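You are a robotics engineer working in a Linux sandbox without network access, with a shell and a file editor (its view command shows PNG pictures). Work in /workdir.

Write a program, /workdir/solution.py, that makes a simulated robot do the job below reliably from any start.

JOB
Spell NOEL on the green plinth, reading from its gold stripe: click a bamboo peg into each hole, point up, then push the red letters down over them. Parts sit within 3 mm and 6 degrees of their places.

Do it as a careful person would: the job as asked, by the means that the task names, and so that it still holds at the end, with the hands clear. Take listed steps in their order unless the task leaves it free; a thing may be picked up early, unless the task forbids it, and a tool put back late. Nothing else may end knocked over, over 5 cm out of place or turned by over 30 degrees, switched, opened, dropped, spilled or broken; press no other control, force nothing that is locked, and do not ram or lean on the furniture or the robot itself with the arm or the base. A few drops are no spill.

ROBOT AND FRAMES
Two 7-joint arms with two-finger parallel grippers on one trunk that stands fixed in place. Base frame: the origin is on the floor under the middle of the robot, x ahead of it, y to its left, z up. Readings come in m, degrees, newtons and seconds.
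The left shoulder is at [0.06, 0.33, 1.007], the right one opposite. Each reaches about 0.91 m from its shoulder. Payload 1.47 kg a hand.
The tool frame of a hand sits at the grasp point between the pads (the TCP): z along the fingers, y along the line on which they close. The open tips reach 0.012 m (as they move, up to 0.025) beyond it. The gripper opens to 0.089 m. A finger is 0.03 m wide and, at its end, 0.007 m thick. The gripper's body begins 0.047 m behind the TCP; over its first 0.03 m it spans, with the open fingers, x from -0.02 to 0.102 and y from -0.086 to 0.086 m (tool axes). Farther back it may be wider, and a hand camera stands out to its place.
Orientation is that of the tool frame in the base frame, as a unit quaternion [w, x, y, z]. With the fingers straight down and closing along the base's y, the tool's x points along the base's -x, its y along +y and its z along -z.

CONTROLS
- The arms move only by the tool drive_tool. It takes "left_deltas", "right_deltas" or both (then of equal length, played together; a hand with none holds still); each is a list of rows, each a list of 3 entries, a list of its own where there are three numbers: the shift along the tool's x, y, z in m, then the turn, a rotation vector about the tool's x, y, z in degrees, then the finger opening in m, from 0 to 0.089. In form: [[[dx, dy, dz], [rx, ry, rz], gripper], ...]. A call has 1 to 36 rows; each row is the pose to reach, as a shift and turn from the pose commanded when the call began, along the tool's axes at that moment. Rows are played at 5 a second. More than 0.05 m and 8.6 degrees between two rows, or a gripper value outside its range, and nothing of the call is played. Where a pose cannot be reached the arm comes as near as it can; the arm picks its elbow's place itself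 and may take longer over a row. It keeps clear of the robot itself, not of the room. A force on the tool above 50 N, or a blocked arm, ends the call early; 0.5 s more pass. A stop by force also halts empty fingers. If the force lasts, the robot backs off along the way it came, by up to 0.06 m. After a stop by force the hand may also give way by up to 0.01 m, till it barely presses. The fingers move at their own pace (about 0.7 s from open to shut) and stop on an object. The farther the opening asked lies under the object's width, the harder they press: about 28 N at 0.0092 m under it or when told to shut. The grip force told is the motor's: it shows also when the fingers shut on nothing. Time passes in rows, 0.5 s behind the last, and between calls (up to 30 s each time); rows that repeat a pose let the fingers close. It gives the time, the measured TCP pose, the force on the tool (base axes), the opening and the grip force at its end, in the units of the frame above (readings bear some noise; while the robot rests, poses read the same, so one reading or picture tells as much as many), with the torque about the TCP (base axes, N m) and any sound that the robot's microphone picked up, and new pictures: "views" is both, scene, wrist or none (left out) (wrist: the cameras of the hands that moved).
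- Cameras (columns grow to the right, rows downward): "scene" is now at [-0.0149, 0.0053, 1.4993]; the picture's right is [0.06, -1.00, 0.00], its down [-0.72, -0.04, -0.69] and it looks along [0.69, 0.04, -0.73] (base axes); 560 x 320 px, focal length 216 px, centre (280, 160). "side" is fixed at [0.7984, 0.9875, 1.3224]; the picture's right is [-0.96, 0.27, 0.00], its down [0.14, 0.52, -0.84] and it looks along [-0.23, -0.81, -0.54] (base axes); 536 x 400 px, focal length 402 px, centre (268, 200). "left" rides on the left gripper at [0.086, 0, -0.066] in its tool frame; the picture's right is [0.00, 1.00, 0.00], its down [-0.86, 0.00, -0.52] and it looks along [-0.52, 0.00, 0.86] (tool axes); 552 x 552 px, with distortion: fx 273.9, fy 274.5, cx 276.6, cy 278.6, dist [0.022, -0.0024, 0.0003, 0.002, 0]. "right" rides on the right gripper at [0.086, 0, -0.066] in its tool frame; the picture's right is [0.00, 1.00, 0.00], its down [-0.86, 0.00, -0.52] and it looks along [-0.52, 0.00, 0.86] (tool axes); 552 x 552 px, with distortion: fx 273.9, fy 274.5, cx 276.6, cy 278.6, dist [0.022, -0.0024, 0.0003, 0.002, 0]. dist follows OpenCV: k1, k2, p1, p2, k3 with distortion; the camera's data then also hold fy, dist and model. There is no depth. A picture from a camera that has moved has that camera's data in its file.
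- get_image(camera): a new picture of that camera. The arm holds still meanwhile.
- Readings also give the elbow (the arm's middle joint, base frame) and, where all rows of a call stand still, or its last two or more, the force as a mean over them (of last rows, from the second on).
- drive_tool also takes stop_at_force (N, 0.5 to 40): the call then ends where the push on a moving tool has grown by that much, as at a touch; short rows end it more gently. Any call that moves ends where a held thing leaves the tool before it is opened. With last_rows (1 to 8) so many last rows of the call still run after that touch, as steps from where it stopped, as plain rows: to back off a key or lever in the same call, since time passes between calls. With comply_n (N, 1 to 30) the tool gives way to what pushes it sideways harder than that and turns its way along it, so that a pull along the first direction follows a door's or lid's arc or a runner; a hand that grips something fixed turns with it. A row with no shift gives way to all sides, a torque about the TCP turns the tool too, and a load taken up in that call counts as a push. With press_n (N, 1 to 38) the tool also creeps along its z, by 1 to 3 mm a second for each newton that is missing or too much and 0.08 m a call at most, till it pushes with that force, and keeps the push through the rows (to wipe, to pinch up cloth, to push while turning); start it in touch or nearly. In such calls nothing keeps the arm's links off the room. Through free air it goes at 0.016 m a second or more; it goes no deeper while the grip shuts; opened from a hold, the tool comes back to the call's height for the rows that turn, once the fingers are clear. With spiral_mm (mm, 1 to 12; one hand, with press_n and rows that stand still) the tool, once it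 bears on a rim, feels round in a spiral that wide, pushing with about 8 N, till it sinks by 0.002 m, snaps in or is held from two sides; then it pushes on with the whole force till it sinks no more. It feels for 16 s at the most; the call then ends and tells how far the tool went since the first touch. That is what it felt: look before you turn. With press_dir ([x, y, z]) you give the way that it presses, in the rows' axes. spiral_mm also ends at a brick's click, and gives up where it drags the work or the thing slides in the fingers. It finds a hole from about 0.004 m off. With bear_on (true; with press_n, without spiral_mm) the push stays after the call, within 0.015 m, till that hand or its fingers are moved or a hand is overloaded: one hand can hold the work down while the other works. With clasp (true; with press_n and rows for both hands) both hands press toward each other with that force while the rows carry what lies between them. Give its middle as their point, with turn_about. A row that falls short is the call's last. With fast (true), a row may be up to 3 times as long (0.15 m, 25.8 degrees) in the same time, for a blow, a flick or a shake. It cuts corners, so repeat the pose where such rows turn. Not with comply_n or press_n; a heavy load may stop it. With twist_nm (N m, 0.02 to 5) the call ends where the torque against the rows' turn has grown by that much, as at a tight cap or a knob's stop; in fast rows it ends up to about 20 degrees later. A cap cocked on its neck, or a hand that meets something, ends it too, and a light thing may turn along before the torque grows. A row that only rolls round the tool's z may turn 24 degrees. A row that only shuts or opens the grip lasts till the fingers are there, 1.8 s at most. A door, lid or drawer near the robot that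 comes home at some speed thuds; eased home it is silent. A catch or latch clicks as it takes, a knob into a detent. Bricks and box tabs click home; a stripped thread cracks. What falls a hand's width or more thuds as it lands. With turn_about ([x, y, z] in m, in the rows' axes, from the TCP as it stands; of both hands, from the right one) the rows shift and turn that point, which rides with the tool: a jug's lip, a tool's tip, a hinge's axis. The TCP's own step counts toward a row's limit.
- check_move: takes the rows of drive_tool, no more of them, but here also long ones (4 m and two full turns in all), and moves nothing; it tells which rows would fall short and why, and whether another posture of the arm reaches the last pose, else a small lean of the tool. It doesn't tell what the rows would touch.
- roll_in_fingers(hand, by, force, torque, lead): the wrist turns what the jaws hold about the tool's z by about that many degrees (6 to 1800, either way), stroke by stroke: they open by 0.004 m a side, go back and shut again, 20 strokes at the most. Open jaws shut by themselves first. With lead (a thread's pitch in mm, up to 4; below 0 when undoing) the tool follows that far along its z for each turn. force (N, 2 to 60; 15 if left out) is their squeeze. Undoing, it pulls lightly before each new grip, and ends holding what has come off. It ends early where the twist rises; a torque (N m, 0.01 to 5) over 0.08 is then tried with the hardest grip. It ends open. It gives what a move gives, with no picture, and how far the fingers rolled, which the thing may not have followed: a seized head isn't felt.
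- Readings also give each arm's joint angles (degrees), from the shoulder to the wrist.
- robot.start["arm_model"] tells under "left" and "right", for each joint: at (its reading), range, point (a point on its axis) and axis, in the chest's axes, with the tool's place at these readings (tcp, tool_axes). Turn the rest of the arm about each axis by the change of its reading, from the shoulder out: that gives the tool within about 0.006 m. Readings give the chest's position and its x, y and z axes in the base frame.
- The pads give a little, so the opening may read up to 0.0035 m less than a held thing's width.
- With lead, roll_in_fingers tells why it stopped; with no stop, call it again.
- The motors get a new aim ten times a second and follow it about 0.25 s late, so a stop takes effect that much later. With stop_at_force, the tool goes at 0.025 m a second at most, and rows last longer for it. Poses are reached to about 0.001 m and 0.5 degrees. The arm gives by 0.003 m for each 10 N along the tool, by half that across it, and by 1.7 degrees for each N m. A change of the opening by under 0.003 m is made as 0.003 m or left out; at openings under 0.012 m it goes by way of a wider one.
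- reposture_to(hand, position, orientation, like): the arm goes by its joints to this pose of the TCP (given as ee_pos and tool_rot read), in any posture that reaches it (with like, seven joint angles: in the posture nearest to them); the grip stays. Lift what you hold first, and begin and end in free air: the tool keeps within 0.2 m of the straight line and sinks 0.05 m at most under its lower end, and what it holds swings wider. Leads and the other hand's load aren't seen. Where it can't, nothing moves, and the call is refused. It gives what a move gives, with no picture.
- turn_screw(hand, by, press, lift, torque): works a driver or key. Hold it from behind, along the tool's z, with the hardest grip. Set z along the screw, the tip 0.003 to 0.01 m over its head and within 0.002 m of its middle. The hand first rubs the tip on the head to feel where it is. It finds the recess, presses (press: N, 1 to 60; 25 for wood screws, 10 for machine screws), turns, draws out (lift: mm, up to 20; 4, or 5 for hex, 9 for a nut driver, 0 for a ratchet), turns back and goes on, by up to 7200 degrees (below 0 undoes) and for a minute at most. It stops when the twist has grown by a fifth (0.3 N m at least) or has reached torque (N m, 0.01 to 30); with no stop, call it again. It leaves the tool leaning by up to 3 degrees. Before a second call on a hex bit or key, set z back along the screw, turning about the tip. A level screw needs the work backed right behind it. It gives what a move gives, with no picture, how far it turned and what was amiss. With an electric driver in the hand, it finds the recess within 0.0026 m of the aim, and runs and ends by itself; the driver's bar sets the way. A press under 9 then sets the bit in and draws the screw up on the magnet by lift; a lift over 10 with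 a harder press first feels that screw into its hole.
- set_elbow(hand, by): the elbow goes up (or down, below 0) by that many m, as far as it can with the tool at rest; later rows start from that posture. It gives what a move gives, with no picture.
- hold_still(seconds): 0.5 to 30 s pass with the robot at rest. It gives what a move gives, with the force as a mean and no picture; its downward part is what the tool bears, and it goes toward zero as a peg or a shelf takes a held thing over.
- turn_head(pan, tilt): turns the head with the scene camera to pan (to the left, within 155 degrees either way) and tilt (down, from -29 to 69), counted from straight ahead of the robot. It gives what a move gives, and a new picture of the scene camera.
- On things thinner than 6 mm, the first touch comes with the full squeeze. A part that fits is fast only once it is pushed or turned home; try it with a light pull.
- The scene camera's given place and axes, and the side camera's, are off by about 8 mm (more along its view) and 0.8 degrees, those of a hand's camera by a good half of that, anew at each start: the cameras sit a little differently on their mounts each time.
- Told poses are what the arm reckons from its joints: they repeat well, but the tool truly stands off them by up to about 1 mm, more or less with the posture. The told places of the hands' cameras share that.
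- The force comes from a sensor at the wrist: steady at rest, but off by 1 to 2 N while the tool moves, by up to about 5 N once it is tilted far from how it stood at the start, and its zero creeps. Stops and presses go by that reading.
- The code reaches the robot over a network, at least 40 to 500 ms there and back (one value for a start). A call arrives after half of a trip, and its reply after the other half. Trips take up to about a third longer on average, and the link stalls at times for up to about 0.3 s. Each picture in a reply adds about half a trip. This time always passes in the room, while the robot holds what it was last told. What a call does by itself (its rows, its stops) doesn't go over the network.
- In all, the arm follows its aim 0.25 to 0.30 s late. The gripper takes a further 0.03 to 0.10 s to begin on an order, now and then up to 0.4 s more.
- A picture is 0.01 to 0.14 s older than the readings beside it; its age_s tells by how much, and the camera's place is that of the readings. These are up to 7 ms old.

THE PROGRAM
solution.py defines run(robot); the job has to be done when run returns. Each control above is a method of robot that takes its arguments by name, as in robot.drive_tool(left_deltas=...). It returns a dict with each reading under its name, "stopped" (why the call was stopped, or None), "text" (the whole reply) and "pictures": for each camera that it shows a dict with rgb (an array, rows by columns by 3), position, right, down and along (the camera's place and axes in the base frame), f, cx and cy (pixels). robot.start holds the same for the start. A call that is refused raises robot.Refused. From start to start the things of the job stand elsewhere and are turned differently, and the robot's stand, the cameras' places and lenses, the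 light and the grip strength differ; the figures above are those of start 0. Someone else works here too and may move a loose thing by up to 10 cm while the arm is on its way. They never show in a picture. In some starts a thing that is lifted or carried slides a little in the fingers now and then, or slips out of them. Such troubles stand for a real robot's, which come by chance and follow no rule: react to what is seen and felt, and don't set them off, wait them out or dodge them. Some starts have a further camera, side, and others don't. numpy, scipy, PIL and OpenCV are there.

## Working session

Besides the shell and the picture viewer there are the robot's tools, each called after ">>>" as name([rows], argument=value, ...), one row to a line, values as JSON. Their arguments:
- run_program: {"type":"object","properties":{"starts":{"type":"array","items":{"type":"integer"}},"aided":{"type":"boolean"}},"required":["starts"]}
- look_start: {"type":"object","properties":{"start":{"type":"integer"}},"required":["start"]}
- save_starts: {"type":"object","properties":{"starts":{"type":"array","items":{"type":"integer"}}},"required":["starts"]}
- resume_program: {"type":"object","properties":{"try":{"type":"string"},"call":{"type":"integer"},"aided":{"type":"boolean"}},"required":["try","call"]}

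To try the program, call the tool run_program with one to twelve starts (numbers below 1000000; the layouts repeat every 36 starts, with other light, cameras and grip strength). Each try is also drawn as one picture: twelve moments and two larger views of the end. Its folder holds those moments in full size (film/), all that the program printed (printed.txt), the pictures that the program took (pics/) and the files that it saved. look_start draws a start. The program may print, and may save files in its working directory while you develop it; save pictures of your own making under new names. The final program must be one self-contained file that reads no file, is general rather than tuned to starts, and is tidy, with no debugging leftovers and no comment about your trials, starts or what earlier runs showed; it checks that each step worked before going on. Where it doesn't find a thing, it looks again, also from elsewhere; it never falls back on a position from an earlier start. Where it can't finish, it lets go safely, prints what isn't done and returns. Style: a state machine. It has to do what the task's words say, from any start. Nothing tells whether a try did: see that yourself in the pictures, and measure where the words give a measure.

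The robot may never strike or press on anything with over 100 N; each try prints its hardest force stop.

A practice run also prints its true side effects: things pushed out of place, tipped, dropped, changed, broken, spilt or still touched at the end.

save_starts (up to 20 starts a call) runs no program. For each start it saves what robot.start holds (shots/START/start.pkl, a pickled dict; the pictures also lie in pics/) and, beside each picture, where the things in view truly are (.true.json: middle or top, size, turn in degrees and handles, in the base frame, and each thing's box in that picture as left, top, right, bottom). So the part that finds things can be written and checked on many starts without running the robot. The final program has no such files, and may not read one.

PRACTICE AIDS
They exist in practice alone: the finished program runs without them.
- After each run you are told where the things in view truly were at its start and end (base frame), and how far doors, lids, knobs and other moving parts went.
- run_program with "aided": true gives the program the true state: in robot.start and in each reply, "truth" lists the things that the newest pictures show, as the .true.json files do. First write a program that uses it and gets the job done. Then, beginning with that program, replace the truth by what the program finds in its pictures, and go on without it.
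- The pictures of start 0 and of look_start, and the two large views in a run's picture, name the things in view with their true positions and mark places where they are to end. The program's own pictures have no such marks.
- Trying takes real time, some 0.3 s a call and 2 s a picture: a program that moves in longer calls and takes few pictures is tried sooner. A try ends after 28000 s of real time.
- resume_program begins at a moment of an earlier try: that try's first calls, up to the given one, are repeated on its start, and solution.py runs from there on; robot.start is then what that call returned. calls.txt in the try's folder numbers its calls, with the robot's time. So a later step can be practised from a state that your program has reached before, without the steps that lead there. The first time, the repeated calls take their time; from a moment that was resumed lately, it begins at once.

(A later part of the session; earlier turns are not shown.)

```bash
cd /workdir && ls && wc -l src/*.py && cat src/a_geometry.py src/b_arm.py
```

```text
__pycache__
backup
build.sh
dev
dump.py
mont.py
pics
runs
shots
solution.py
src
start0
v
   171 src/a_geometry.py
   221 src/b_arm.py
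   142 src/c_view.py
   106 src/d_plinth.py
   130 src/e_solids.py
   311 src/f_things.py
   138 src/g_room.py
   270 src/h_plans.py
   248 src/i_scene.py
   620 src/j_job.py
  2357 total
"""Spell NOEL on the green plinth: click the pegs into its holes, then push the letters over them.

Lengths are in metres, angles in degrees, and poses are 4 x 4 matrices in the base frame.
The frames of the plinth and of a letter have x to the reader's right, y away from the
reader and z up.  The job itself is the state machine `Job` at the end of the file.
"""
import collections
import enum
import functools
import itertools
import math
from dataclasses import dataclass, replace

import cv2
import numpy as np
from scipy import ndimage
from scipy.optimize import least_squares
from scipy.spatial.transform import Rotation

MM = 0.001
X, Y, Z = np.eye(3)
DOWN = np.diag([-1.0, 1.0, -1.0])      # fingers down, hand camera on the robot's side


class Trouble(Exception):
    """A step did not work out; the job looks again and goes on."""


# ---------------------------------------------------------------------------- geometry

def rot(axis, degrees):
    return Rotation.from_rotvec(np.asarray(axis, float) * math.radians(degrees)).as_matrix()


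def pose(position=(0, 0, 0), rotation=np.eye(3)):
    """One pose, or a stack of them if the arguments are stacks."""
    position, rotation = np.asarray(position, float), np.asarray(rotation, float)
    result = np.zeros(np.broadcast_shapes(position.shape[:-1], rotation.shape[:-2]) + (4, 4))
    result[..., :3, :3], result[..., :3, 3], result[..., 3, 3] = rotation, position, 1
    return result


def inverse(frame):
    return np.linalg.inv(frame)


def apply(frame, points):
    """Points given in a frame (or in each of a stack of frames), as seen from outside it."""
    points = np.asarray(points)
    moved = np.atleast_2d(points) @ np.swapaxes(frame[..., :3, :3], -1, -2) + frame[..., None, :3, 3]
    return moved[..., 0, :] if points.ndim == 1 else moved


def raised(frame, height):
    return pose(Z * height) @ frame


def nudge(six):
    """The pose of a shift and a rotation vector in radians."""
    return pose(six[:3], Rotation.from_rotvec(six[3:]).as_matrix())


def turn_of(frame):
    return Rotation.from_matrix(frame[..., :3, :3]).as_rotvec(degrees=True)


def apart(first, second):
    """Distance and angle between two poses."""
    step = inverse(first) @ second
    return np.linalg.norm(step[..., :3, 3], axis=-1), np.linalg.norm(turn_of(step), axis=-1)


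def unit(vector):
    return vector / (np.linalg.norm(vector, axis=-1, keepdims=True) + 1e-12)


def heading_of(vector):
    return np.degrees(np.arctan2(vector[..., 1], vector[..., 0]))


def slant_of(vector):
    """Angle between a unit vector and straight up."""
    return np.degrees(np.arccos(np.clip(vector[..., 2], -1, 1)))


def wrapped(degrees):
    return (degrees + 180) % 360 - 180


def pointing(heading, tilt):
    """Tool orientation with the fingers tilted from straight down toward a heading."""
    return rot(Z, heading) @ rot(Y, -tilt) @ DOWN


def swing_and_twist(frame):
    """A tool orientation as a twist about the vertical, followed by a swing away from it."""
    fingers = frame[:3, 2]
    swing = unit(np.cross(-Z, fingers)) * math.radians(slant_of(-fingers))
    rest = Rotation.from_rotvec(-swing).as_matrix() @ frame[:3, :3] @ DOWN
    return swing, heading_of(rest[:, 0])


def glide(start, end, long_way=False, step=0.03):
    """Tool poses along a straight line, without the start, close enough to be played as rows."""
    (swing0, twist0), (swing1, twist1) = swing_and_twist(start), swing_and_twist(end)
    twist = wrapped(twist1 - twist0)
    if long_way:
        twist -= math.copysign(360, twist)
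    shift = end[:3, 3] - start[:3, 3]
    angle = math.hypot(twist, math.degrees(np.linalg.norm(swing1 - swing0)))
    count = max(1, math.ceil(np.linalg.norm(shift) / step), math.ceil(angle / 7))
    part = np.arange(1, count + 1)[:, None] / count
    turns = (Rotation.from_rotvec(swing0 + part * (swing1 - swing0))
             * Rotation.from_rotvec(Z * np.radians(twist0 + part * twist)))
    return pose(start[:3, 3] + part * shift, turns.as_matrix() @ DOWN)


def backed(tool, distance):
    """A tool pose drawn back along its fingers."""
    return tool @ pose(-Z * distance)


def block(xs, ys, zs):
    """The corners of a box with limits in millimetres, as a 2 x 2 x 2 x 3 array."""
    return np.array(list(itertools.product(xs, ys, zs)), float).reshape(2, 2, 2, 3) * MM


def skin(corners, spacing):
    """Points all over the faces of a block."""
    lengths = [np.linalg.norm(np.diff(corners, axis=k), axis=-1).max() for k in range(3)]
    parts = [np.linspace(0, 1, math.ceil(length / spacing) + 1) for length in lengths]
    points = np.einsum('ai,bj,ck,ijkd->abcd', *[np.c_[1 - p, p] for p in parts], corners)
    outer = np.ones(points.shape[:3], bool)
    outer[1:-1, 1:-1, 1:-1] = False
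    return points[outer]


# ---------------------------------------------------------------------------- the hand

WIDE_OPEN = 0.089
CAMERA_PLACE = np.array([0.086, 0.0, -0.066])
CAMERA_AIM = 17                        # from the fingers' direction to the free part of the picture
HAND_BODY = [block((-22, 32), (-55, 55), (-110, -48)), block((-38, 38), (-55, 55), (-165, -110)),
             block((-57, -22), (-19, 19), (-122, -82)), block((72, 114), (-16, 16), (-102, -60)),
             block((32, 80), (-14, 14), (-128, -88)), block((-42, 42), (-42, 42), (-290, -165))]


def finger_reach(opening):
    """How far the finger tips lie beyond the TCP."""
    return np.interp(opening / MM, [0, 8, 20, 40, 70, 89], [24.2, 24.9, 25.1, 24.1, 18.6, 11.8]) * MM


def finger_blocks(opening):
    inner, tip = opening / MM / 2, finger_reach(opening) / MM
    bend_y = np.interp(opening / MM, [8, 30, 70, 89], [57, 67, 82, 88])
    bend_z = np.interp(opening / MM, [8, 30, 70, 89], [-44, -50, -65, -75])
    link = block((-7, 7), (inner, bend_y), (bend_z - 14, bend_z + 6))
    link[:, 0, 1, 1:] = np.array([inner + 18, tip - 44]) * MM
    link[:, 0, 0, 1] = 0.02
    finger = [block((-15, 15), (inner, inner + 7), (tip - 42, tip)),
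              block((-8, 8), (inner + 7, inner + 14), (tip - 44, tip - 11)),
              block((-13, 13), (inner, inner + 18), (tip - 56, tip - 43)), link]
    return finger + [part * [1, -1, 1] for part in finger]


@functools.lru_cache(None)
def hand_points(opening):
    return np.vstack([skin(part, 0.007) for part in finger_blocks(opening)]
                     + [skin(part, 0.014) for part in HAND_BODY])


# ---------------------------------------------------------------------------- the arms

class Kinematics:
    """The arm model, for many postures (rows of seven angles in radians) at once."""

    ARM_LENGTH, WRIST_OFFSET, HAND_LENGTH = 0.649, 0.076, 0.247

    def __init__(self, model, chest):
        self.at = np.radians(model['at'])
        self.limits = np.radians(np.array(model['range']) + [7, -7]).T
        self.points = np.array(model['point']) + chest
        self.axes = unit(np.array(model['axis']))
        self.tool = pose(np.array(model['tcp']) + chest,
                         Rotation.from_matrix(np.array(model['tool_axes']).T).as_matrix())
        self.cross = np.array([np.cross(np.eye(3), axis) for axis in self.axes])
        self.shoulder = self.points[0]

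    def forward(self, postures):
        """The tool's pose, and a point on each joint's axis with that axis."""
        angles = (postures - self.at)[..., None, None]
        turns = np.eye(3) + np.sin(angles) * self.cross + (1 - np.cos(angles)) * (self.cross @ self.cross)
        rotation, shift, points, axes = np.tile(np.eye(3), (len(postures), 1, 1)), 0, [], []
        for joint in range(7):
            points.append(rotation @ self.points[joint] + shift)
            axes.append(rotation @ self.axes[joint])
            rotation = rotation @ turns[:, joint]
            shift = points[-1] - rotation @ self.points[joint]
        return pose(shift, rotation) @ self.tool, np.stack(points, 1), np.stack(axes, 1)

    def solve(self, goal, postures, rounds):
        """Postures moved toward the goal, and how far each of them stays off it."""
        for round_ in range(rounds + 1):
            tool, points, axes = self.forward(postures)
            error = np.hstack([goal[:3, 3] - tool[:, :3, 3],
                               0.3 * np.radians(turn_of(goal @ inverse(tool)))])
            miss = np.linalg.norm(error, axis=1)
            if round_ == rounds or miss.max() < 0.3 * MM:
                return postures, miss
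            slope = np.concatenate([np.cross(axes, tool[:, None, :3, 3] - points), 0.3 * axes], 2)
            normal = np.swapaxes(slope, 1, 2) @ slope + 2e-4 * np.eye(6)
            step = (slope @ np.linalg.solve(normal, error[..., None]))[..., 0]
            step *= np.minimum(1, 0.4 / (np.abs(step).max(1, keepdims=True) + 1e-9))
            postures = np.clip(postures + step, *self.limits)

    def strain(self, postures):
        """How far postures are from an easy one with the elbow up."""
        elbow_drop = 0.3 + self.shoulder[2] - self.forward(postures)[1][:, 3, 2]
        return (4 * elbow_drop + 20 * np.maximum(0, elbow_drop - 0.22) + 0.15 * (postures[:, [0, 2, 4]] ** 2).sum(1)
                + 2 * np.maximum(0, 0.3 - postures[:, 5]) + 2 * np.maximum(0, np.abs(postures[:, 6]) - 2.7))

    def postures_for(self, goal):
        """Up to six postures with the elbow up that reach the goal, the easiest first."""
        facing = math.radians(heading_of(goal[:3, 3] - self.shoulder)) * self.axes[0, 2]
        seeds = [[facing + 0.6 * lean, 0.5, -lean, 1.4, wrist, 1.1, roll]
                 for lean in (-0.7, 0, 0.7) for wrist in (-1, 0, 1) for roll in (-2.3, 0, 2.3)]
        postures, miss = self.solve(goal, np.array(seeds), 25)
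        strain, kept = self.strain(postures), []
        for index in np.argsort(strain):
            if miss[index] < MM and strain[index] < 3 and len(kept) < 6 \
                    and all(np.abs(postures[index] - other).max() > 0.3 for other in kept):
                kept.append(postures[index])
        return np.reshape(kept, (-1, 7))

    def follow(self, postures, path):
        """The postures along a path, from each of those that can follow it without a jump."""
        trails = np.array(postures)[:, None]
        rolls = self.roll(np.concatenate([self.forward(trails[:1, 0])[0], path]))
        if np.abs(np.diff(rolls)).max(initial=0) > 180:
            return trails[:0]
        for goal in path:
            if len(trails):
                moved, miss = self.solve(goal, trails[:, -1], 5)
                good = (miss < 2 * MM) & (np.abs(moved - trails[:, -1]).max(1) < 0.6)
                trails = np.concatenate([trails, moved[:, None]], 1)[good]
        return trails

    def links(self, posture):
        """Shoulder, elbow, wrist, the back of the hand and the TCP."""
        tool, joints, _ = self.forward(posture.reshape(1, 7))
        return np.vstack([joints[0, [0, 3, 4]], apply(tool[0], [[0, 0, -self.HAND_LENGTH], [0, 0, 0]])])

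    def shoulder_from_wrist(self, tools):
        """Where the shoulder lies from the back of the hand, along the tool's axes."""
        return np.einsum('...i,...ij->...j', self.shoulder - tools[..., :3, 3], tools[..., :3, :3]) \
            + Z * self.HAND_LENGTH

    def spare_reach(self, tools):
        """By how much the arm could be shorter and still reach these poses."""
        x, y, z = np.moveaxis(self.shoulder_from_wrist(tools), -1, 0)
        return self.ARM_LENGTH - np.hypot(z, np.hypot(x, y) - self.WRIST_OFFSET)

    def roll(self, tools):
        """About the angle of the last joint; its stops lie where the camera faces the shoulder."""
        return heading_of(-self.shoulder_from_wrist(tools))

    def effort(self, tools):
        """A rough cost of holding these poses; infinite for those out of reach."""
        spare, tilt = self.spare_reach(tools), slant_of(-tools[..., :3, 2])
        bend = slant_of(-unit(self.shoulder_from_wrist(tools)))
        cost = ((tilt / 60) ** 2 + 1.5 * np.clip(1 - spare / 0.04, 0, 1) ** 2
                + np.clip((np.abs(self.roll(tools)) - 150) / 20, 0, 2) + np.clip((50 - bend) / 20, 0, 2))
        return np.where((spare > 0.004) & (tilt < 77), cost, np.inf)

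    def within_reach(self, tool, spare=0.02):
        """The pose, drawn level toward the shoulder as far as is needed to reach it."""
        inward = unit((self.shoulder - tool[:3, 3]) * [1, 1, 0])
        tools = pose(np.arange(0, 0.3, 0.005)[:, None] * inward) @ tool
        return tools[np.argmax(self.spare_reach(tools) >= spare)]


class Arm:
    """One arm: its readings, its commanded pose and the calls that move it."""

    def __init__(self, robot, readings, side):
        self.robot, self.readings, self.side = robot, readings, side
        self.outward = 1 if side == 'left' else -1
        self.model = Kinematics(readings['arm_model'][side], np.array(readings['chest position']))
        self.commanded, self.opening = self.tool, WIDE_OPEN
        self.mount_error = np.eye(4)
        self.board_yellow = 0.32
        self.clicks = 0                         # heard while this arm worked

    def note(self, reply):
        self.readings.update(reply)
        self.clicks += 'snap' in str(reply.get('heard'))

    def read(self, name):
        return self.readings[f'{self.side}_{name}']

    @property
    def tool(self):
        w, x, y, z = self.read('tool_rot')
        return pose(self.read('ee_pos'), Rotation.from_quat([x, y, z, w]).as_matrix())

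    @property
    def posture(self):
        return np.radians([self.read('joint angles')])

    @property
    def width(self):
        return self.read('grip_width')

    @property
    def links(self):
        return self.model.links(self.posture)

    def rows(self, path):
        steps = inverse(self.commanded) @ path
        return [[shift.tolist(), turn.tolist(), float(self.opening)]
                for shift, turn in zip(steps[:, :3, 3], turn_of(steps))]

    def drive(self, path, touching=False, **options):
        """Play a path of tool poses; the reply of the last call tells whether it was stopped."""
        for first in range(0, len(path), 36):
            part = np.asarray(path[first:first + 36])
            reply = self.robot.drive_tool(**{f'{self.side}_deltas': self.rows(part)}, **options)
            self.note(reply)
            self.commanded = part[-1]
            if reply['stopped'] or 'press_n' in options:
                self.commanded = self.tool
                return reply
        distance, angle = apart(self.commanded, self.tool)
        if not touching and (distance > 2 * MM or angle > 1.5):
            self.note(self.robot.hold_still(seconds=0.5))
            distance, angle = apart(self.commanded, self.tool)
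            if distance > 2 * MM or angle > 1.5:
                self.commanded = self.tool
        return reply

    def move(self, path, **options):
        """Play a path through free air, and make sure that the tool has come to its end."""
        reply = self.drive([*path, path[-1]], **options)
        if not reply['stopped'] and not self.is_at(path[-1], 1.5 * MM):
            reply = self.drive(glide(self.commanded, path[-1]))
        if reply['stopped'] or not self.is_at(path[-1], 6 * MM):
            raise Trouble(f"the {self.side} hand did not get there ({reply['stopped'] or 'out of reach'})")

    def can_follow(self, path):
        """Ask the robot whether the hand would get along a path."""
        picked = np.unique(np.linspace(0, len(path) - 1, 36).round().astype(int))
        reply = self.robot.check_move(**{f'{self.side}_deltas': self.rows(np.asarray(path)[picked])})
        return f'{self.side} hand would fall short' not in reply

    def move_to(self, goal, step=0.03, **options):
        self.move(glide(self.commanded, goal, step=step), **options)

    def touch_down(self, goal, force):
        """Go slowly straight down to a goal, or until the push has grown by a force."""
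        above = raised(goal, self.commanded[2, 3] - goal[2, 3])
        return self.drive([*glide(above, goal, step=1.2 * MM), goal], touching=True, stop_at_force=force)

    def press(self, force, give, stirring):
        """Press straight down while stirring (rows of mm ahead and aside), and give way to a push from the side."""
        aside = self.commanded[:3, 1]
        path = pose(np.asarray(stirring) * MM @ [unit(np.cross(aside, Z)), aside]) @ self.commanded
        self.drive(path, press_n=force, comply_n=give, press_dir=(-self.commanded[2, :3]).tolist())
        self.note(self.robot.hold_still(seconds=0.5))
        self.commanded = self.tool

    def is_at(self, goal, tolerance):
        distance, angle = apart(goal, self.tool)
        return distance < tolerance and angle < tolerance / MM

    def open_to(self, opening):
        if opening != self.opening:
            self.opening = opening
            self.drive([self.commanded] * 2, touching=True)

    def reposture(self, goal, posture):
        """Go by the joints; False if the robot finds no way."""
        x, y, z, w = Rotation.from_matrix(goal[:3, :3]).as_quat()
        try:
            reply = self.robot.reposture_to(hand=self.side, position=goal[:3, 3].tolist(),
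                                            orientation=[w, x, y, z], like=np.degrees(posture).tolist())
        except self.robot.Refused:
            return False
        self.note(reply)
        self.commanded = goal if self.is_at(goal, 2 * MM) and not reply['stopped'] else self.tool
        return self.is_at(goal, 0.01)
```

```bash
cd /workdir && sed -n 1,330p src/j_job.py
```

```text
# ---------------------------------------------------------------------------- the job

State = enum.Enum('State', """FIND_PLINTH SURVEY CHOOSE FIND_LETTERS CHECK_ENDS FIND_PEGS APPROACH GRIP CARRY
                              CHECK_GRIP AIM_PEG ENTER_HOLE SINK_PEG PRESS_PEG PUSH_LETTER SET_DOWN LET_GO
                              INSPECT_PEGS INSPECT_SIGN RECOVER PUT_AWAY FINISH DONE""")


class Job:
    """The state machine: each state is the method of its name, and gives the next state."""

    MOST_TROUBLES, MOST_MOVES, MOST_SEARCHES = 25, 60, 12
    STILL = np.zeros((12, 2))                   # ways to stir a peg, in mm ahead and aside
    SPIRAL = np.array([(0.6 + row / 20) * np.array([1.3, 0.8]) * (rot(Z, 40 * row) @ X)[:2] for row in range(36)])
    ROCKING = np.array([(3 * math.sin(row * math.pi / 12), 0.8 * math.sin(row * math.pi / 2)) for row in range(25)])

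    def __init__(self, robot):
        self.robot, self.readings = robot, dict(robot.start)
        self.arms = [Arm(robot, self.readings, side) for side in ('left', 'right')]
        self.scene = Scene(self.arms)
        self.eyes = Eyes(robot, self.readings, self.scene)
        self.thing = self.move = None           # what is being moved, and how
        self.holding = self.pegs_inspected = False
        self.unsure_ends = set()                # letters that may be the other way up
        self.tries = collections.Counter()

    def run(self):
        state = State.FIND_PLINTH
        while state is not State.DONE:
            try:
                state = getattr(self, state.name.lower())()
            except (Trouble, self.robot.Refused) as trouble:
                print(f'{state.name}: {trouble}')
                state = State.RECOVER if self.may_try('trouble', self.MOST_TROUBLES) else State.FINISH

    def may_try(self, what, limit):
        self.tries[what] += 1
        return self.tries[what] <= limit

    def may_repeat(self, what, limit):
        """The same, counted anew for each move."""
        return self.may_try((self.tries['move'], what), limit)

    # ------------------------------------------------------------------------ looking

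    def find_plinth(self):
        """Find the plinth roughly: in the first pictures, else with the hands aside and the head turned."""
        if not self.may_try(State.FIND_PLINTH, 5):
            return State.FINISH
        pictures = self.robot.start['pictures']
        if self.tries[State.FIND_PLINTH] > 1:
            for arm in self.arms:
                self.eyes.park(arm)
            pan = (0, 25, -25, 0)[self.tries[State.FIND_PLINTH] - 2]
            self.readings.update(self.robot.turn_head(pan=pan, tilt=45))
            views = [View(self.readings['pictures']['scene'], self.arms), *map(self.eyes.picture, self.arms)]
        else:
            views = [View(pictures['scene'], self.arms), *(View(pictures[a.side], self.arms, a) for a in self.arms)]
        plinth = spot_plinth(views)
        if plinth is None:
            return State.FIND_PLINTH
        self.scene.set_plinth(plinth)
        return State.SURVEY

    def survey(self):
        """Look all over the table with both hands; the holes give the plinth's pose and the cameras' mounts."""
        scene, eyes, sightings = self.scene, self.eyes, []
        eyes.views = []
        for arm in self.arms:
            for aside, *aim in ((0, -45, 45, 0.32, 0), (0, 0, 70, 0.24, -70), (0, 20, 70, 0.24, -170),
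                                (0, 50, 45, 0.32, -170), (0.3, 40, 40, 0.32), (0.31, -40, 40, 0.32)):
                view = eyes.look(arm, apply(scene.plinth, [-arm.outward * aside, -0.04, 0]), *aim)
                match = view and match_holes(view, scene.plinth)
                if match:
                    sightings.append((view, *match[:2]))
                    if len(sightings) == 1:
                        scene.set_plinth(match[2])
            if sum(view.carrier is arm for view, _, _ in sightings) < 2:
                print(f'The {arm.side} camera does not find the holes.')
                return State.FIND_PLINTH
        plinth, residual = calibrate(sightings, scene.plinth, self.arms)
        if residual > 0.4:
            print('The sightings of the holes do not agree.')
            return State.FIND_PLINTH
        for view in eyes.views:
            view.recalibrated()
        scene.set_plinth(plinth)
        scene.clutter = Relief(0.0).plus([find_clutter(eyes.views, plinth)])
        self.spot_standing_pegs(eyes.views)
        return State.CHOOSE

    def spot_standing_pegs(self, views):
        """Add the pegs that the views show in the rack or in the plinth's holes."""
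        scene = self.scene
        for peg in [*(Peg(pose(slot + Z * RACK_SHOWING), slot[2]) for slot in apply(scene.plinth, RACK_HOLES)),
                    *(Peg(scene.in_hole(hole, 0.01), scene.top, hole) for hole in scene.open_holes)]:
            if len(scene.pegs) < len(HOLES) and all(apart(peg.frame, other.frame)[0] > 0.01 for other in scene.pegs):
                evidence = scene.evidence(views, peg)
                frame = evidence.refine(peg, peg.frame, UPRIGHT)
                if evidence.fits(peg, frame, 0.35):
                    scene.pegs.append(peg)
                    if peg.hole is not None:
                        peg.frame = frame

    def look_around(self, target, distance, round_):
        """Three pictures of a place; each round takes them from other sides."""
        arm, self.eyes.views = self.eyes.nearer_arm(target), self.eyes.views[-3:]
        for heading, pitch in ((-60, 40), (0, 70), (60, 40)) if round_ % 2 else ((-100, 55), (0, 35), (100, 55)):
            self.eyes.look(arm, target, heading, pitch, distance)

    def sweep(self, round_):
        """A place to search: the middle of the board first, then farther out on both sides."""
        return apply(self.scene.plinth, [(0, -0.3, 0.3, -0.5, 0.5)[round_ % 5], -0.05, BOARD])

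    def find_letters(self):
        """Find the lost letters in the pictures at hand, or take more."""
        scene, middle = self.scene, self.scene.plinth[:3, 3]
        sure, doubtful = {}, {}
        if len(self.eyes.views) >= 3:
            sure, doubtful = find_letters(self.eyes.views, list(scene.lost), scene.things(Shape),
                                          middle + [-0.25, -0.65, TABLE], middle + [0.28, 0.65, 0.14], scene.top)
        for shape, frame in sure.items():
            scene.put(shape, frame)
            self.tries[shape, 'search'] = 0
            if len(shape.look_alikes) > 1 and not self.settle_ends(shape, self.eyes.views):
                if abs(frame[2, 2]) > 0.9:
                    scene.put(shape, max(frame @ shape.look_alikes, key=lambda turned: turned[2, 2]))
                else:
                    self.unsure_ends.add(shape)
        for shape, last_seen in list(scene.lost.items())[:1]:
            if not self.may_try((shape, 'search'), self.MOST_SEARCHES):
                print(f'The {shape.name} cannot be found.')
                del scene.lost[shape]
                break
            round_ = self.tries[shape, 'search']
            if shape in doubtful and round_ % 3:
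                self.look_around(doubtful[shape][:3, 3], 0.24, round_)
            else:
                self.look_around(last_seen if round_ == 1 and last_seen is not None else self.sweep(round_), 0.3, round_)
        return State.CHOOSE

    def settle_ends(self, shape, views):
        """Turn a letter's pose the way round in which its holes are at its foot; False if no end was seen."""
        ways = self.scene.letters[shape] @ shape.look_alikes[:2]
        lead, others = 0.0, self.scene.things(Shape, shape)
        for view, (sign, frame) in itertools.product(views, zip((1, -1), ways)):
            contrast = hole_contrast(view, shape, frame, others)
            lead += 0 if contrast is None else sign * (contrast - 0.3)
        if abs(lead) > 0.1:
            self.scene.put(shape, ways[int(lead < 0)])
        return abs(lead) > 0.1

    def check_ends(self):
        """Look at the ends of a letter that reads the same both ways up."""
        shape = self.unsure_ends.pop()
        if shape not in self.scene.letters:
            return State.CHOOSE
        ways = self.scene.letters[shape] @ shape.look_alikes[:2]
        arm, views = self.eyes.nearer_arm(ways[0, :3, 3]), []
        ways = sorted(ways, key=lambda frame: -frame[:3, 2] @ unit(frame[:3, 3] - arm.model.shoulder))
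        for (turn, distance), frame in itertools.product(((0, 0.17), (25, 0.14), (-25, 0.2)), ways):
            end = apply(frame, -Z * LETTER_SIZE[2] / 2)
            pitch = max(slant_of(frame[:3, 2]) - 90, 30)
            if self.eyes.go_to_view(arm, end, heading_of(frame[:3, 2]) + turn, pitch, distance):
                views.append(self.eyes.picture(arm))
                if not self.measure(shape, views[-1:], AT_REST) or self.settle_ends(shape, views):
                    break
        return State.CHOOSE

    def measure(self, thing, views, hold):
        """Bring a thing's pose up to date; if the views show that it has gone, it is lost."""
        evidence = self.scene.evidence(views, thing)
        frame = evidence.refine(thing, self.scene.frame_of(thing), hold)
        misfit = evidence.misfit(thing, frame)
        if misfit is not None and misfit > thing.tolerance:
            print(f'The {thing.name} is not where it was.')
            self.scene.lose(thing)
            self.eyes.views = list(views)
            return False
        if misfit is not None:
            self.scene.put(thing, frame)
        return True

    def letters_stay(self, views):
        """Whether all letters that the views show are still about where they were."""
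        for shape, frame in self.scene.things(Shape, self.thing):
            misfit = self.scene.evidence(views, shape).misfit(shape, frame)
            if misfit is not None and misfit > 0.4:
                print(f'The {shape.name} has been moved.')
                self.scene.lose(shape)
                self.eyes.views = list(views)
        return not self.scene.lost

    def find_pegs(self):
        """Find the lost pegs in the pictures at hand, or take more: near ones where something shows."""
        scene, views, leads = self.scene, self.eyes.views[-6:], []
        if len(views) >= 3:
            self.spot_standing_pegs(views)
            found, leads = find_pegs(views, scene.pegs, scene.plinth)
            found = [peg for peg in found if self.may_try(tuple(peg.frame[:3, 3].round(2)), 4)]
            scene.pegs += found[:len(HOLES) - len(scene.pegs)]
        if len(scene.pegs) == len(HOLES):
            self.tries[State.FIND_PEGS] = 0
        elif self.may_try(State.FIND_PEGS, self.MOST_SEARCHES):
            round_ = self.tries[State.FIND_PEGS]
            lead = next((lead for lead in leads if self.may_repeat(tuple(lead.round(2)), 2)), None)
            if lead is not None:
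                self.look_around(lead, 0.15, round_)
            elif round_ == 1 and scene.peg_last_seen is not None:
                self.look_around(scene.peg_last_seen * [1, 1, 0] + Z * scene.top, 0.22, round_)
            else:
                self.look_around(self.sweep(round_), 0.26, round_)
        return State.CHOOSE

    def inspect_pegs(self):
        """See from two sides that each peg stands in its hole, and all the way down."""
        scene = self.scene
        views = [view for arm in self.arms
                 if (view := self.eyes.look(arm, apply(scene.plinth, [-0.07 * arm.outward, 0, 0.01]), -5, 30, 0.25))]
        covered = [hole for shape in scene.seated for hole in shape.holes]
        self.pegs_inspected = True
        for peg in [peg for peg in scene.pegs if peg.hole not in covered]:
            if self.measure(peg, views, UPRIGHT) and peg.showing > PEG_LENGTH - HOLE_DEPTH + 2.5 * MM:
                print(f'The peg in hole {peg.hole + 1} stands proud.')
                peg.home = not self.may_try(('proud', peg.hole), 2)
        self.letters_stay(views)
        return State.CHOOSE

    def is_seated(self, shape):
        step = min(inverse(np.array(self.scene.seats(shape))) @ self.scene.letters[shape],
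                   key=lambda step: np.linalg.norm(turn_of(step)))
        return (np.abs(step[:3, 3]) < [0.006, 0.006, 0.0035]).all() and np.linalg.norm(turn_of(step)) < 6

    def inspect_sign(self):
        """See from two sides that each letter sits in its place."""
        scene, target = self.scene, apply(self.scene.plinth, Z * 0.05)
        views = [view for arm in self.arms if (view := self.eyes.look(arm, target, -10, 25, 0.3))]
        seated = set(scene.seated)
        for shape in seated:
            if self.measure(shape, views, ANYHOW) and not self.is_seated(shape):
                print(f'The {shape.name} does not sit right.')
                scene.seated.remove(shape)
        return State.FINISH if scene.seated == seated else State.CHOOSE

    # ------------------------------------------------------------------------ deciding

    def choose(self):
        """What is unknown comes first, then the pegs, then the letters."""
        scene = self.scene
        self.thing = self.move = None
        if scene.lost:
            return State.FIND_LETTERS
        if self.unsure_ends:
            return State.CHECK_ENDS
        if len(scene.pegs) < len(HOLES) and self.tries[State.FIND_PEGS] <= self.MOST_SEARCHES:
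            return State.FIND_PEGS
        if not all(peg.home for peg in scene.pegs):
            plans = itertools.chain(self.peg_plans(), self.clearing_plans())
        elif scene.open_holes:
            return State.FINISH
        elif not self.pegs_inspected:
            return State.INSPECT_PEGS
        elif scene.seated != set(scene.letters):
            plans = self.letter_plans()
        else:
            return State.INSPECT_SIGN
        self.thing, self.move = next((plan for plan in plans if plan[1]), (None, None))
        return State.APPROACH if self.move and self.may_try('move', self.MOST_MOVES) else State.FINISH

    def peg_plans(self):
        """A peg in a hole is pressed with the finger tips and in the grip by turns; only the grip frees a jam.

        Loose pegs go to the open holes in the same order along the plinth, or else to any of them.
        """
        scene = self.scene
        for peg in scene.pegs:
            if peg.hole is not None and not peg.home:
                grip_first = self.tries['press', peg.hole] % 2 or peg.showing > PEG_LENGTH - 0.009
                for grasps in (finger_presses(), peg_grasps(peg))[::-1 if grip_first else 1]:
                    yield peg, scene.plan_press(peg, grasps)[1]
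        loose = sorted((peg for peg in scene.pegs if peg.hole is None), key=lambda peg: scene.local(peg.frame[:3, 3])[0])
        for peg, hole in zip(loose, scene.open_holes):
            yield peg, scene.plan_peg(peg, [hole])[1]
        for peg in loose:
            yield peg, scene.plan_peg(peg, scene.open_holes)[1]

    def clearing_plans(self):
        """Letters that are in the way of the pegs go farther off, the nearest first."""
        scene = self.scene
        wanted = [peg.frame[:3, 3] for peg in scene.pegs if not peg.home]
        wanted += [scene.in_hole(hole)[:3, 3] for hole in scene.open_holes]

        def gap(frame):
            return np.linalg.norm(frame[:3, 3] - wanted, axis=1).min()

        for shape, frame in sorted(scene.letters.items(), key=lambda pair: gap(pair[1])):
            if shape not in scene.seated and gap(frame) < 0.2 and self.may_try((shape, 'aside'), 3):
                yield shape, scene.plan_aside(shape, suits=lambda place: gap(place) > gap(frame) + 0.04)[1]

    def letter_plans(self):
        """The letter that is easiest to seat comes first."""
        scene = self.scene
        for shape in set(scene.letters) - scene.seated:
            if self.is_seated(shape):
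                scene.seated.add(shape)
        loose = [shape for shape in LETTERS if shape in scene.letters and shape not in scene.seated]
        for staging in (False, True):
            plans = [(*scene.plan_letter(shape, staging), shape) for shape in loose]
            for cost, move, shape in sorted(plans, key=lambda plan: plan[0]):
                if staging or cost < 2 * Planner.REGRASP:
                    yield shape, move

    def replan_in_hand(self, grasp):
        """Go on with the thing as it now sits in the fingers."""
        scene, thing, held = self.scene, self.thing, (self.move.arm, grasp)
        scene.put(thing, self.move.arm.commanded @ inverse(grasp.tool))
        if isinstance(thing, Peg):
            wanted = [hole for hole in scene.open_holes if hole == self.move.target.hole]
            move = scene.plan_peg(thing, wanted, held)[1] or scene.plan_peg(thing, scene.open_holes, held)[1]
        else:
            move = self.pegs_inspected and scene.plan_letter(thing, True, held)[1] or scene.plan_aside(thing, held)[1]
        if not move:
            print(f'There is no way on with the {thing.name} as it sits in the fingers.')
            return State.PUT_AWAY
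        self.move = move
        self.eyes.post_observer(move)
        return State.CARRY

    # ------------------------------------------------------------------------ moving things

    def blame(self, tool):
```

```bash
cd /workdir && sed -n 331,800p src/j_job.py
```

```text
        self.scene.blamed.append((self.move.arm, tool))

    def approach(self):
        """Bring the open hand before the thing, and see that the thing is still there."""
        scene, move, arm, thing = self.scene, self.move, self.move.arm, self.thing
        self.eyes.post_observer(move)
        arm.open_to(move.grasp.opening)
        try:
            travel(arm, move.ready, scene.relief(), move.trail[0])
        except Trouble:
            self.blame(move.pick)
            raise
        views = [self.eyes.picture(arm)]
        if not self.letters_stay(views):
            return State.CHOOSE
        before = scene.frame_of(thing)
        hold = AT_REST if isinstance(thing, Shape) or thing.rim is None else FAST if thing.hole is None else UPRIGHT
        if not self.measure(thing, views, hold):
            return State.CHOOSE
        distance, angle = apart(before, scene.frame_of(thing))
        if distance > 6 * MM or angle > 6:
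            return State.CHOOSE
        move.source = replace(move.source, frame=scene.frame_of(thing) @ inverse(before) @ move.source.frame)
        if not arm.can_follow(move.path):
            self.blame(move.drop)
            return State.CHOOSE
        return State.GRIP if move.grasp.opening else State.PRESS_PEG

    def grip(self):
        """Reach around the thing and shut the fingers."""
        move, arm = self.move, self.move.arm
        self.eyes.views = []
        try:
            if isinstance(self.thing, Peg) and not self.thing.standing:
                arm.move(glide_through([arm.commanded, move.ready, raised(move.pick, 3 * MM)], 0.01), stop_at_force=6)
                arm.touch_down(raised(move.pick, -2 * MM), 2)
            else:
                arm.move(glide_through([arm.commanded, move.ready, move.pick], 0.01), stop_at_force=6)
            arm.open_to(0.0)
            if not self.has_hold():
                raise Trouble(f'the fingers shut to {arm.width / MM:.0f} mm')
        except Trouble:
            self.blame(move.pick)
            arm.open_to(move.grasp.opening)
            arm.move_to(backed(arm.commanded, move.grasp.run_up))
            self.scene.lose(self.thing)
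            raise
        self.holding = True
        return State.SINK_PEG if isinstance(self.thing, Peg) and self.thing.hole is not None else State.CARRY

    def has_hold(self):
        grasp = self.move.grasp
        return 0.6 * grasp.width < self.move.arm.width < grasp.span + 2 * MM

    def carry(self):
        """Take the thing to where it is checked before it is put in its place."""
        move = self.move
        if isinstance(self.thing, Peg):
            self.thing.rim = None
        move.arm.move([*glide_through(move.way_out, 0.01), *move.carry])
        return State.CHECK_GRIP

    def measure_slip(self, views):
        """How the held thing has slid and turned between the pads, as a pose in the tool's frame."""
        arm, grasp, thing = self.move.arm, self.move.grasp, self.thing
        evidence, tool = self.scene.evidence(views, thing), arm.tool
        held = np.diag([1, min(arm.width / grasp.span, 1), 1, 1]) @ inverse(grasp.tool)
        hold = stiffness((0.02, MM, 0.02), (0.7, 25, 0.7), tool[:3, :3])
        frame = evidence.refine(thing, tool @ held, hold)
        if not evidence.fits(thing, frame, thing.tolerance / 2):
            pivot = pose(Z * (finger_reach(arm.width) - 0.012))
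            slips = [pivot @ pose(np.array([x, 0, z]) * MM, rot(Y, angle)) @ inverse(pivot)
                     for angle in (0, -20, 20, -45, 45, -80, 80) for x, z in ((0, 0), (0, 18), (18, 0), (-18, 0))]
            frame = evidence.best(thing, [frame, *(tool @ slips @ held)], hold)
        if not evidence.fits(thing, frame, thing.tolerance):
            print(f'The {thing.name} in the hand is not seen well.')
            return np.eye(4)
        slip = inverse(tool) @ frame @ inverse(held)
        return pose(slip[:3, 3] * [1, 0, 1], rot(Y, turn_of(slip)[1]))

    def present_grasp(self):
        """The grasp as it is now: the planned one, unless a letter has slid enough to matter."""
        arm, grasp, thing = self.move.arm, self.move.grasp, self.thing
        if not self.has_hold():
            raise Trouble(f'the {thing.name} has left the fingers')
        if isinstance(thing, Peg):
            return grasp
        tool = grasp.tool @ inverse(self.measure_slip([self.eyes.picture(each) for each in self.arms]))
        self.eyes.views = []
        moved = np.linalg.norm(apply(inverse(tool), thing.foot) - apply(inverse(grasp.tool), thing.foot))
        if moved < 6 * MM and apart(tool, grasp.tool)[1] < 5:
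            return grasp
        print(f'The {thing.name} has moved by {moved / MM:.0f} mm in the fingers.')
        return replace(grasp, tool=tool)

    def check_grip(self):
        """See how the thing sits in the fingers, and plan anew if it has slid."""
        move, grasp = self.move, self.present_grasp()
        if (grasp is not move.grasp or not move.arm.is_at(move.way_in[0], 6 * MM)) and self.may_repeat('replan', 5):
            return self.replan_in_hand(grasp)
        if move.target.hole is not None:
            return State.AIM_PEG
        return State.PUSH_LETTER if move.target.home else State.SET_DOWN

    def aim_peg(self):
        """See the peg's foot and its hole in one picture, and correct the grasp by what is amiss.

        Along the line of sight the picture tells nothing; there the foot's height does, once it has been felt.
        """
        move, arm, peg, scene = self.move, self.move.arm, self.thing, self.scene
        view, frame = self.eyes.picture(arm), arm.tool @ inverse(move.grasp.tool)
        self.eyes.views = []
        foot, hole = apply(frame, peg.foot), apply(scene.plinth, HOLES[move.target.hole])
        sight = unit(foot - view.camera[:3, 3])
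        if slant_of(-sight) < 32:
            return State.ENTER_HOLE
        (seen_foot, as_foot), (_, as_point) = (locate_end(view, foot, frame[:3, 2], end, 0.012) for end in (FOOT, POINT))
        if max(as_foot, as_point) < 0.85:
            print('The peg has slid far in the fingers.')
            return State.PUT_AWAY
        if not peg.ends_sure and as_point > as_foot + 0.01:
            print('The peg is held point down.')
            turned = pose(peg.foot, rot(Y, 180)) @ move.grasp.tool
            return self.replan_in_hand(replace(move.grasp, tool=turned, seats=False))
        seen_hole, as_hole = locate_hole(view, hole)
        astray = (seen_hole - hole) * (as_hole > 0.8)
        if np.linalg.norm(astray) > 2.5 * MM:
            scene.shift(astray)
            move.target = replace(move.target, frame=pose(astray) @ move.target.frame)
            astray = 0
        felt = self.tries[self.tries['move'], 'enter'] > 0
        spread = np.diag([9, 9, 0.25] if felt else [1.5, 1.5, 1] if peg.standing else [1, 1, 2])
        across = np.eye(3) - np.outer(sight, sight)
        shift = spread @ across @ np.linalg.solve(across @ spread @ across + 0.1 * np.eye(3),
                                                  across @ (seen_foot - foot - astray))
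        swing = np.cross(shift, Z) @ arm.tool[:3, 1]
        swing = math.degrees((swing - np.clip(swing, *np.array([-1, 1]) * (1.5 if felt else 3) * MM)) / 0.026)
        frame = pose(foot + shift, rot(arm.tool[:3, 1], swing)) @ pose(-foot) @ frame
        move.grasp = replace(move.grasp, tool=inverse(frame) @ arm.tool)
        return State.ENTER_HOLE

    def peg_depth(self):
        """How far the foot of the peg in the hand is under the plinth's top."""
        return self.scene.top - apply(self.move.arm.tool @ inverse(self.move.grasp.tool), self.thing.foot)[2]

    def enter_hole(self):
        """Lower the peg gently; where it meets the plinth's top, feel round for the hole, and then aim again."""
        move, arm = self.move, self.move.arm
        arm.move_to(raised(move.way_in[0], -6 * MM), step=0.005)
        lag = (arm.commanded - arm.tool)[:3, 3] * [1, 1, 0]
        arm.touch_down(pose(lag) @ move.drop, 3)
        if self.peg_depth() < 2.5 * MM:
            arm.press(4, 3, self.SPIRAL)
        if 2.5 * MM < self.peg_depth() < 5 * MM:
            arm.press(7, 1.5, self.STILL[:6])
        if self.peg_depth() > 4.5 * MM:
            return State.SINK_PEG
        move.grasp = replace(move.grasp, tool=raised(move.grasp.tool, -self.peg_depth()))
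        arm.drive(glide(arm.commanded, raised(arm.commanded, 5 * MM), step=0.003), touching=True)
        arm.move_to(move.way_in[0], step=0.005)
        if self.may_repeat('enter', 4):
            return State.AIM_PEG
        print('The peg does not go into its hole.')
        return State.PUT_AWAY

    def sink_peg(self):
        """Take the peg down to where it has to click, rocking it if it jams.  Drawn out, it would lift the plinth."""
        move, arm, peg, scene = self.move, self.move.arm, self.thing, self.scene
        for stirring in (self.STILL[:6], self.ROCKING, self.ROCKING * [-1.3, 1]):
            if self.peg_depth() < 0.009 and arm.tool[2, 3] > move.drop[2, 3] + MM:
                arm.press(7, 2.5 if stirring.any() else 1.5, stirring)
        peg.hole, peg.rim = move.target.hole, scene.top
        peg.frame = scene.in_hole(peg.hole, min(self.peg_depth(), 0.013))
        return State.PRESS_PEG if move.target.home else State.LET_GO

    def press_peg(self):
        """Press a peg that stands in its hole until it clicks; it does so only while nothing pushes it aside."""
        move, arm, peg = self.move, self.move.arm, self.thing
        clicks = arm.clicks
        if not self.holding:
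            arm.move_to(raised(move.pick, 8 * MM), step=0.008)
            if not arm.touch_down(raised(move.pick, move.drop[2, 3] - move.pick[2, 3] - 5 * MM), 2)['stopped']:
                self.scene.lose(peg)
                arm.move_to(move.ready, step=0.01)
                raise Trouble('the fingers do not meet the peg')
        arm.press(20 if self.holding else 25, 1.5, self.STILL)
        peg.clicked |= arm.clicks > clicks or not self.holding and self.peg_depth() > HOLE_DEPTH - MM
        peg.home = peg.clicked or not self.may_try(('press', peg.hole), 6)
        peg.frame = self.scene.in_hole(peg.hole, HOLE_DEPTH if peg.home else min(self.peg_depth(), 0.012))
        self.pegs_inspected = False
        return State.LET_GO

    def push_letter(self):
        """Push the letter down over its pegs, until it meets the plinth; a mere jolt doesn't end the push."""
        move, arm, shape = self.move, self.move.arm, self.thing
        if len(move.way_in) > 2:
            arm.move(glide_through(move.way_in[:-1], 0.02))
        for _ in range(4):
            arm.drive(glide(arm.commanded, raised(move.drop, -3 * MM), step=0.004), touching=True, stop_at_force=12)
            short = arm.tool[2, 3] - move.drop[2, 3]
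            if short < 4 * MM or arm.read('contact_force')[2] > 18:
                break
        if short > 0.011:
            print(f'The {shape.name} does not go down over its pegs.')
            self.blame(move.drop)
            arm.move(glide_through([arm.commanded, *move.way_in[-2::-1]], 0.01))
            if not self.may_try((shape, 'push'), 1):
                self.tries[shape, 'push'], self.pegs_inspected = 0, False
                self.unsure_ends.update([shape] * (len(shape.look_alikes) > 1))
            return self.replan_in_hand(self.present_grasp())
        self.scene.put(shape, min(self.scene.seats(shape), key=lambda seat: apart(seat, move.target.frame)[1]))
        return State.LET_GO

    def set_down(self):
        """Lower the thing until it rests on the board."""
        move = self.move
        move.arm.drive(glide(move.arm.commanded, raised(move.drop, -MM), step=0.004), touching=True, stop_at_force=4)
        self.scene.put(self.thing, move.target.frame)
        return State.LET_GO

    def let_go(self):
        """Open, draw back, and see how the thing has come to rest."""
        move, arm, thing = self.move, self.move.arm, self.thing
        arm.open_to(move.grasp.opening)
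        self.holding = False
        arm.move_to(backed(arm.commanded, move.grasp.run_up), step=0.015)
        if isinstance(thing, Shape):
            views = [self.eyes.picture(each) for each in self.arms]
            if self.measure(thing, views, ANYHOW if move.target.home else AT_REST) and self.is_seated(thing):
                self.scene.seated.add(thing)
            self.letters_stay(views)
        elif thing.hole is None:
            self.measure(thing, [self.eyes.picture(arm)], AT_REST)
        return State.CHOOSE

    # ------------------------------------------------------------------------ when things go wrong

    def recover(self):
        """Go on with what is still in the hand; what has left it has to be found again."""
        if not self.holding:
            return State.CHOOSE
        if self.has_hold() and self.may_repeat('recover', 3):
            return self.replan_in_hand(self.present_grasp())
        return State.PUT_AWAY

    def put_away(self):
        """Take what is in the hand to a free part of the board, and let go of it there."""
        scene, arm, grasp = self.scene, self.move.arm, self.move.grasp
        if self.has_hold() and self.may_repeat('put away', 1):
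            body = np.vstack([hand_points(round(arm.width, 3)), apply(inverse(grasp.tool), self.thing.sparse)])
            relief = scene.relief(self.thing)
            for spot in scene.free_spots(self.thing):
                goal = pose(spot - Z * (body @ arm.commanded[2, :3]).min() + Z * 0.02, arm.commanded[:3, :3])
                path = next(routes(arm, arm.commanded, goal, body, relief), None)
                if path is not None and len(arm.model.follow(arm.posture, [*path, raised(goal, -0.03)])):
                    arm.move(path)
                    break
        self.empty_hand()
        return State.CHOOSE

    def empty_hand(self):
        """Lower what is in the hand until it touches something, and let go there."""
        if self.holding:
            arm, grasp = self.move.arm, self.move.grasp
            self.holding = False
            self.scene.put(self.thing, arm.tool @ inverse(grasp.tool))
            self.scene.lose(self.thing)
            self.eyes.views = []
            if self.has_hold():
                floor = raised(arm.commanded, self.scene.top + TABLE - arm.commanded[2, 3])
                arm.drive(glide(arm.commanded, floor, step=0.005), touching=True, stop_at_force=3)
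                arm.open_to(grasp.opening)
                arm.move_to(backed(arm.commanded, grasp.run_up))

    def finish(self):
        """Take the hands clear, and tell what isn't done."""
        for step in (self.empty_hand, *(functools.partial(self.eyes.park, arm) for arm in self.arms)):
            try:
                step()
            except (Trouble, self.robot.Refused) as trouble:
                print(f'FINISH: {trouble}')
        filled = [peg.hole for peg in self.scene.pegs if peg.clicked]
        undone = [f'no peg is clicked into hole {hole + 1}' for hole in range(len(HOLES)) if hole not in filled]
        undone += [f'the {shape.name} is not on its pegs' for shape in LETTERS if shape not in self.scene.seated]
        print('Not done: ' + '; '.join(undone) + '.' if undone else 'NOEL stands on its pegs.')
        return State.DONE


def run(robot):
    Job(robot).run()
```

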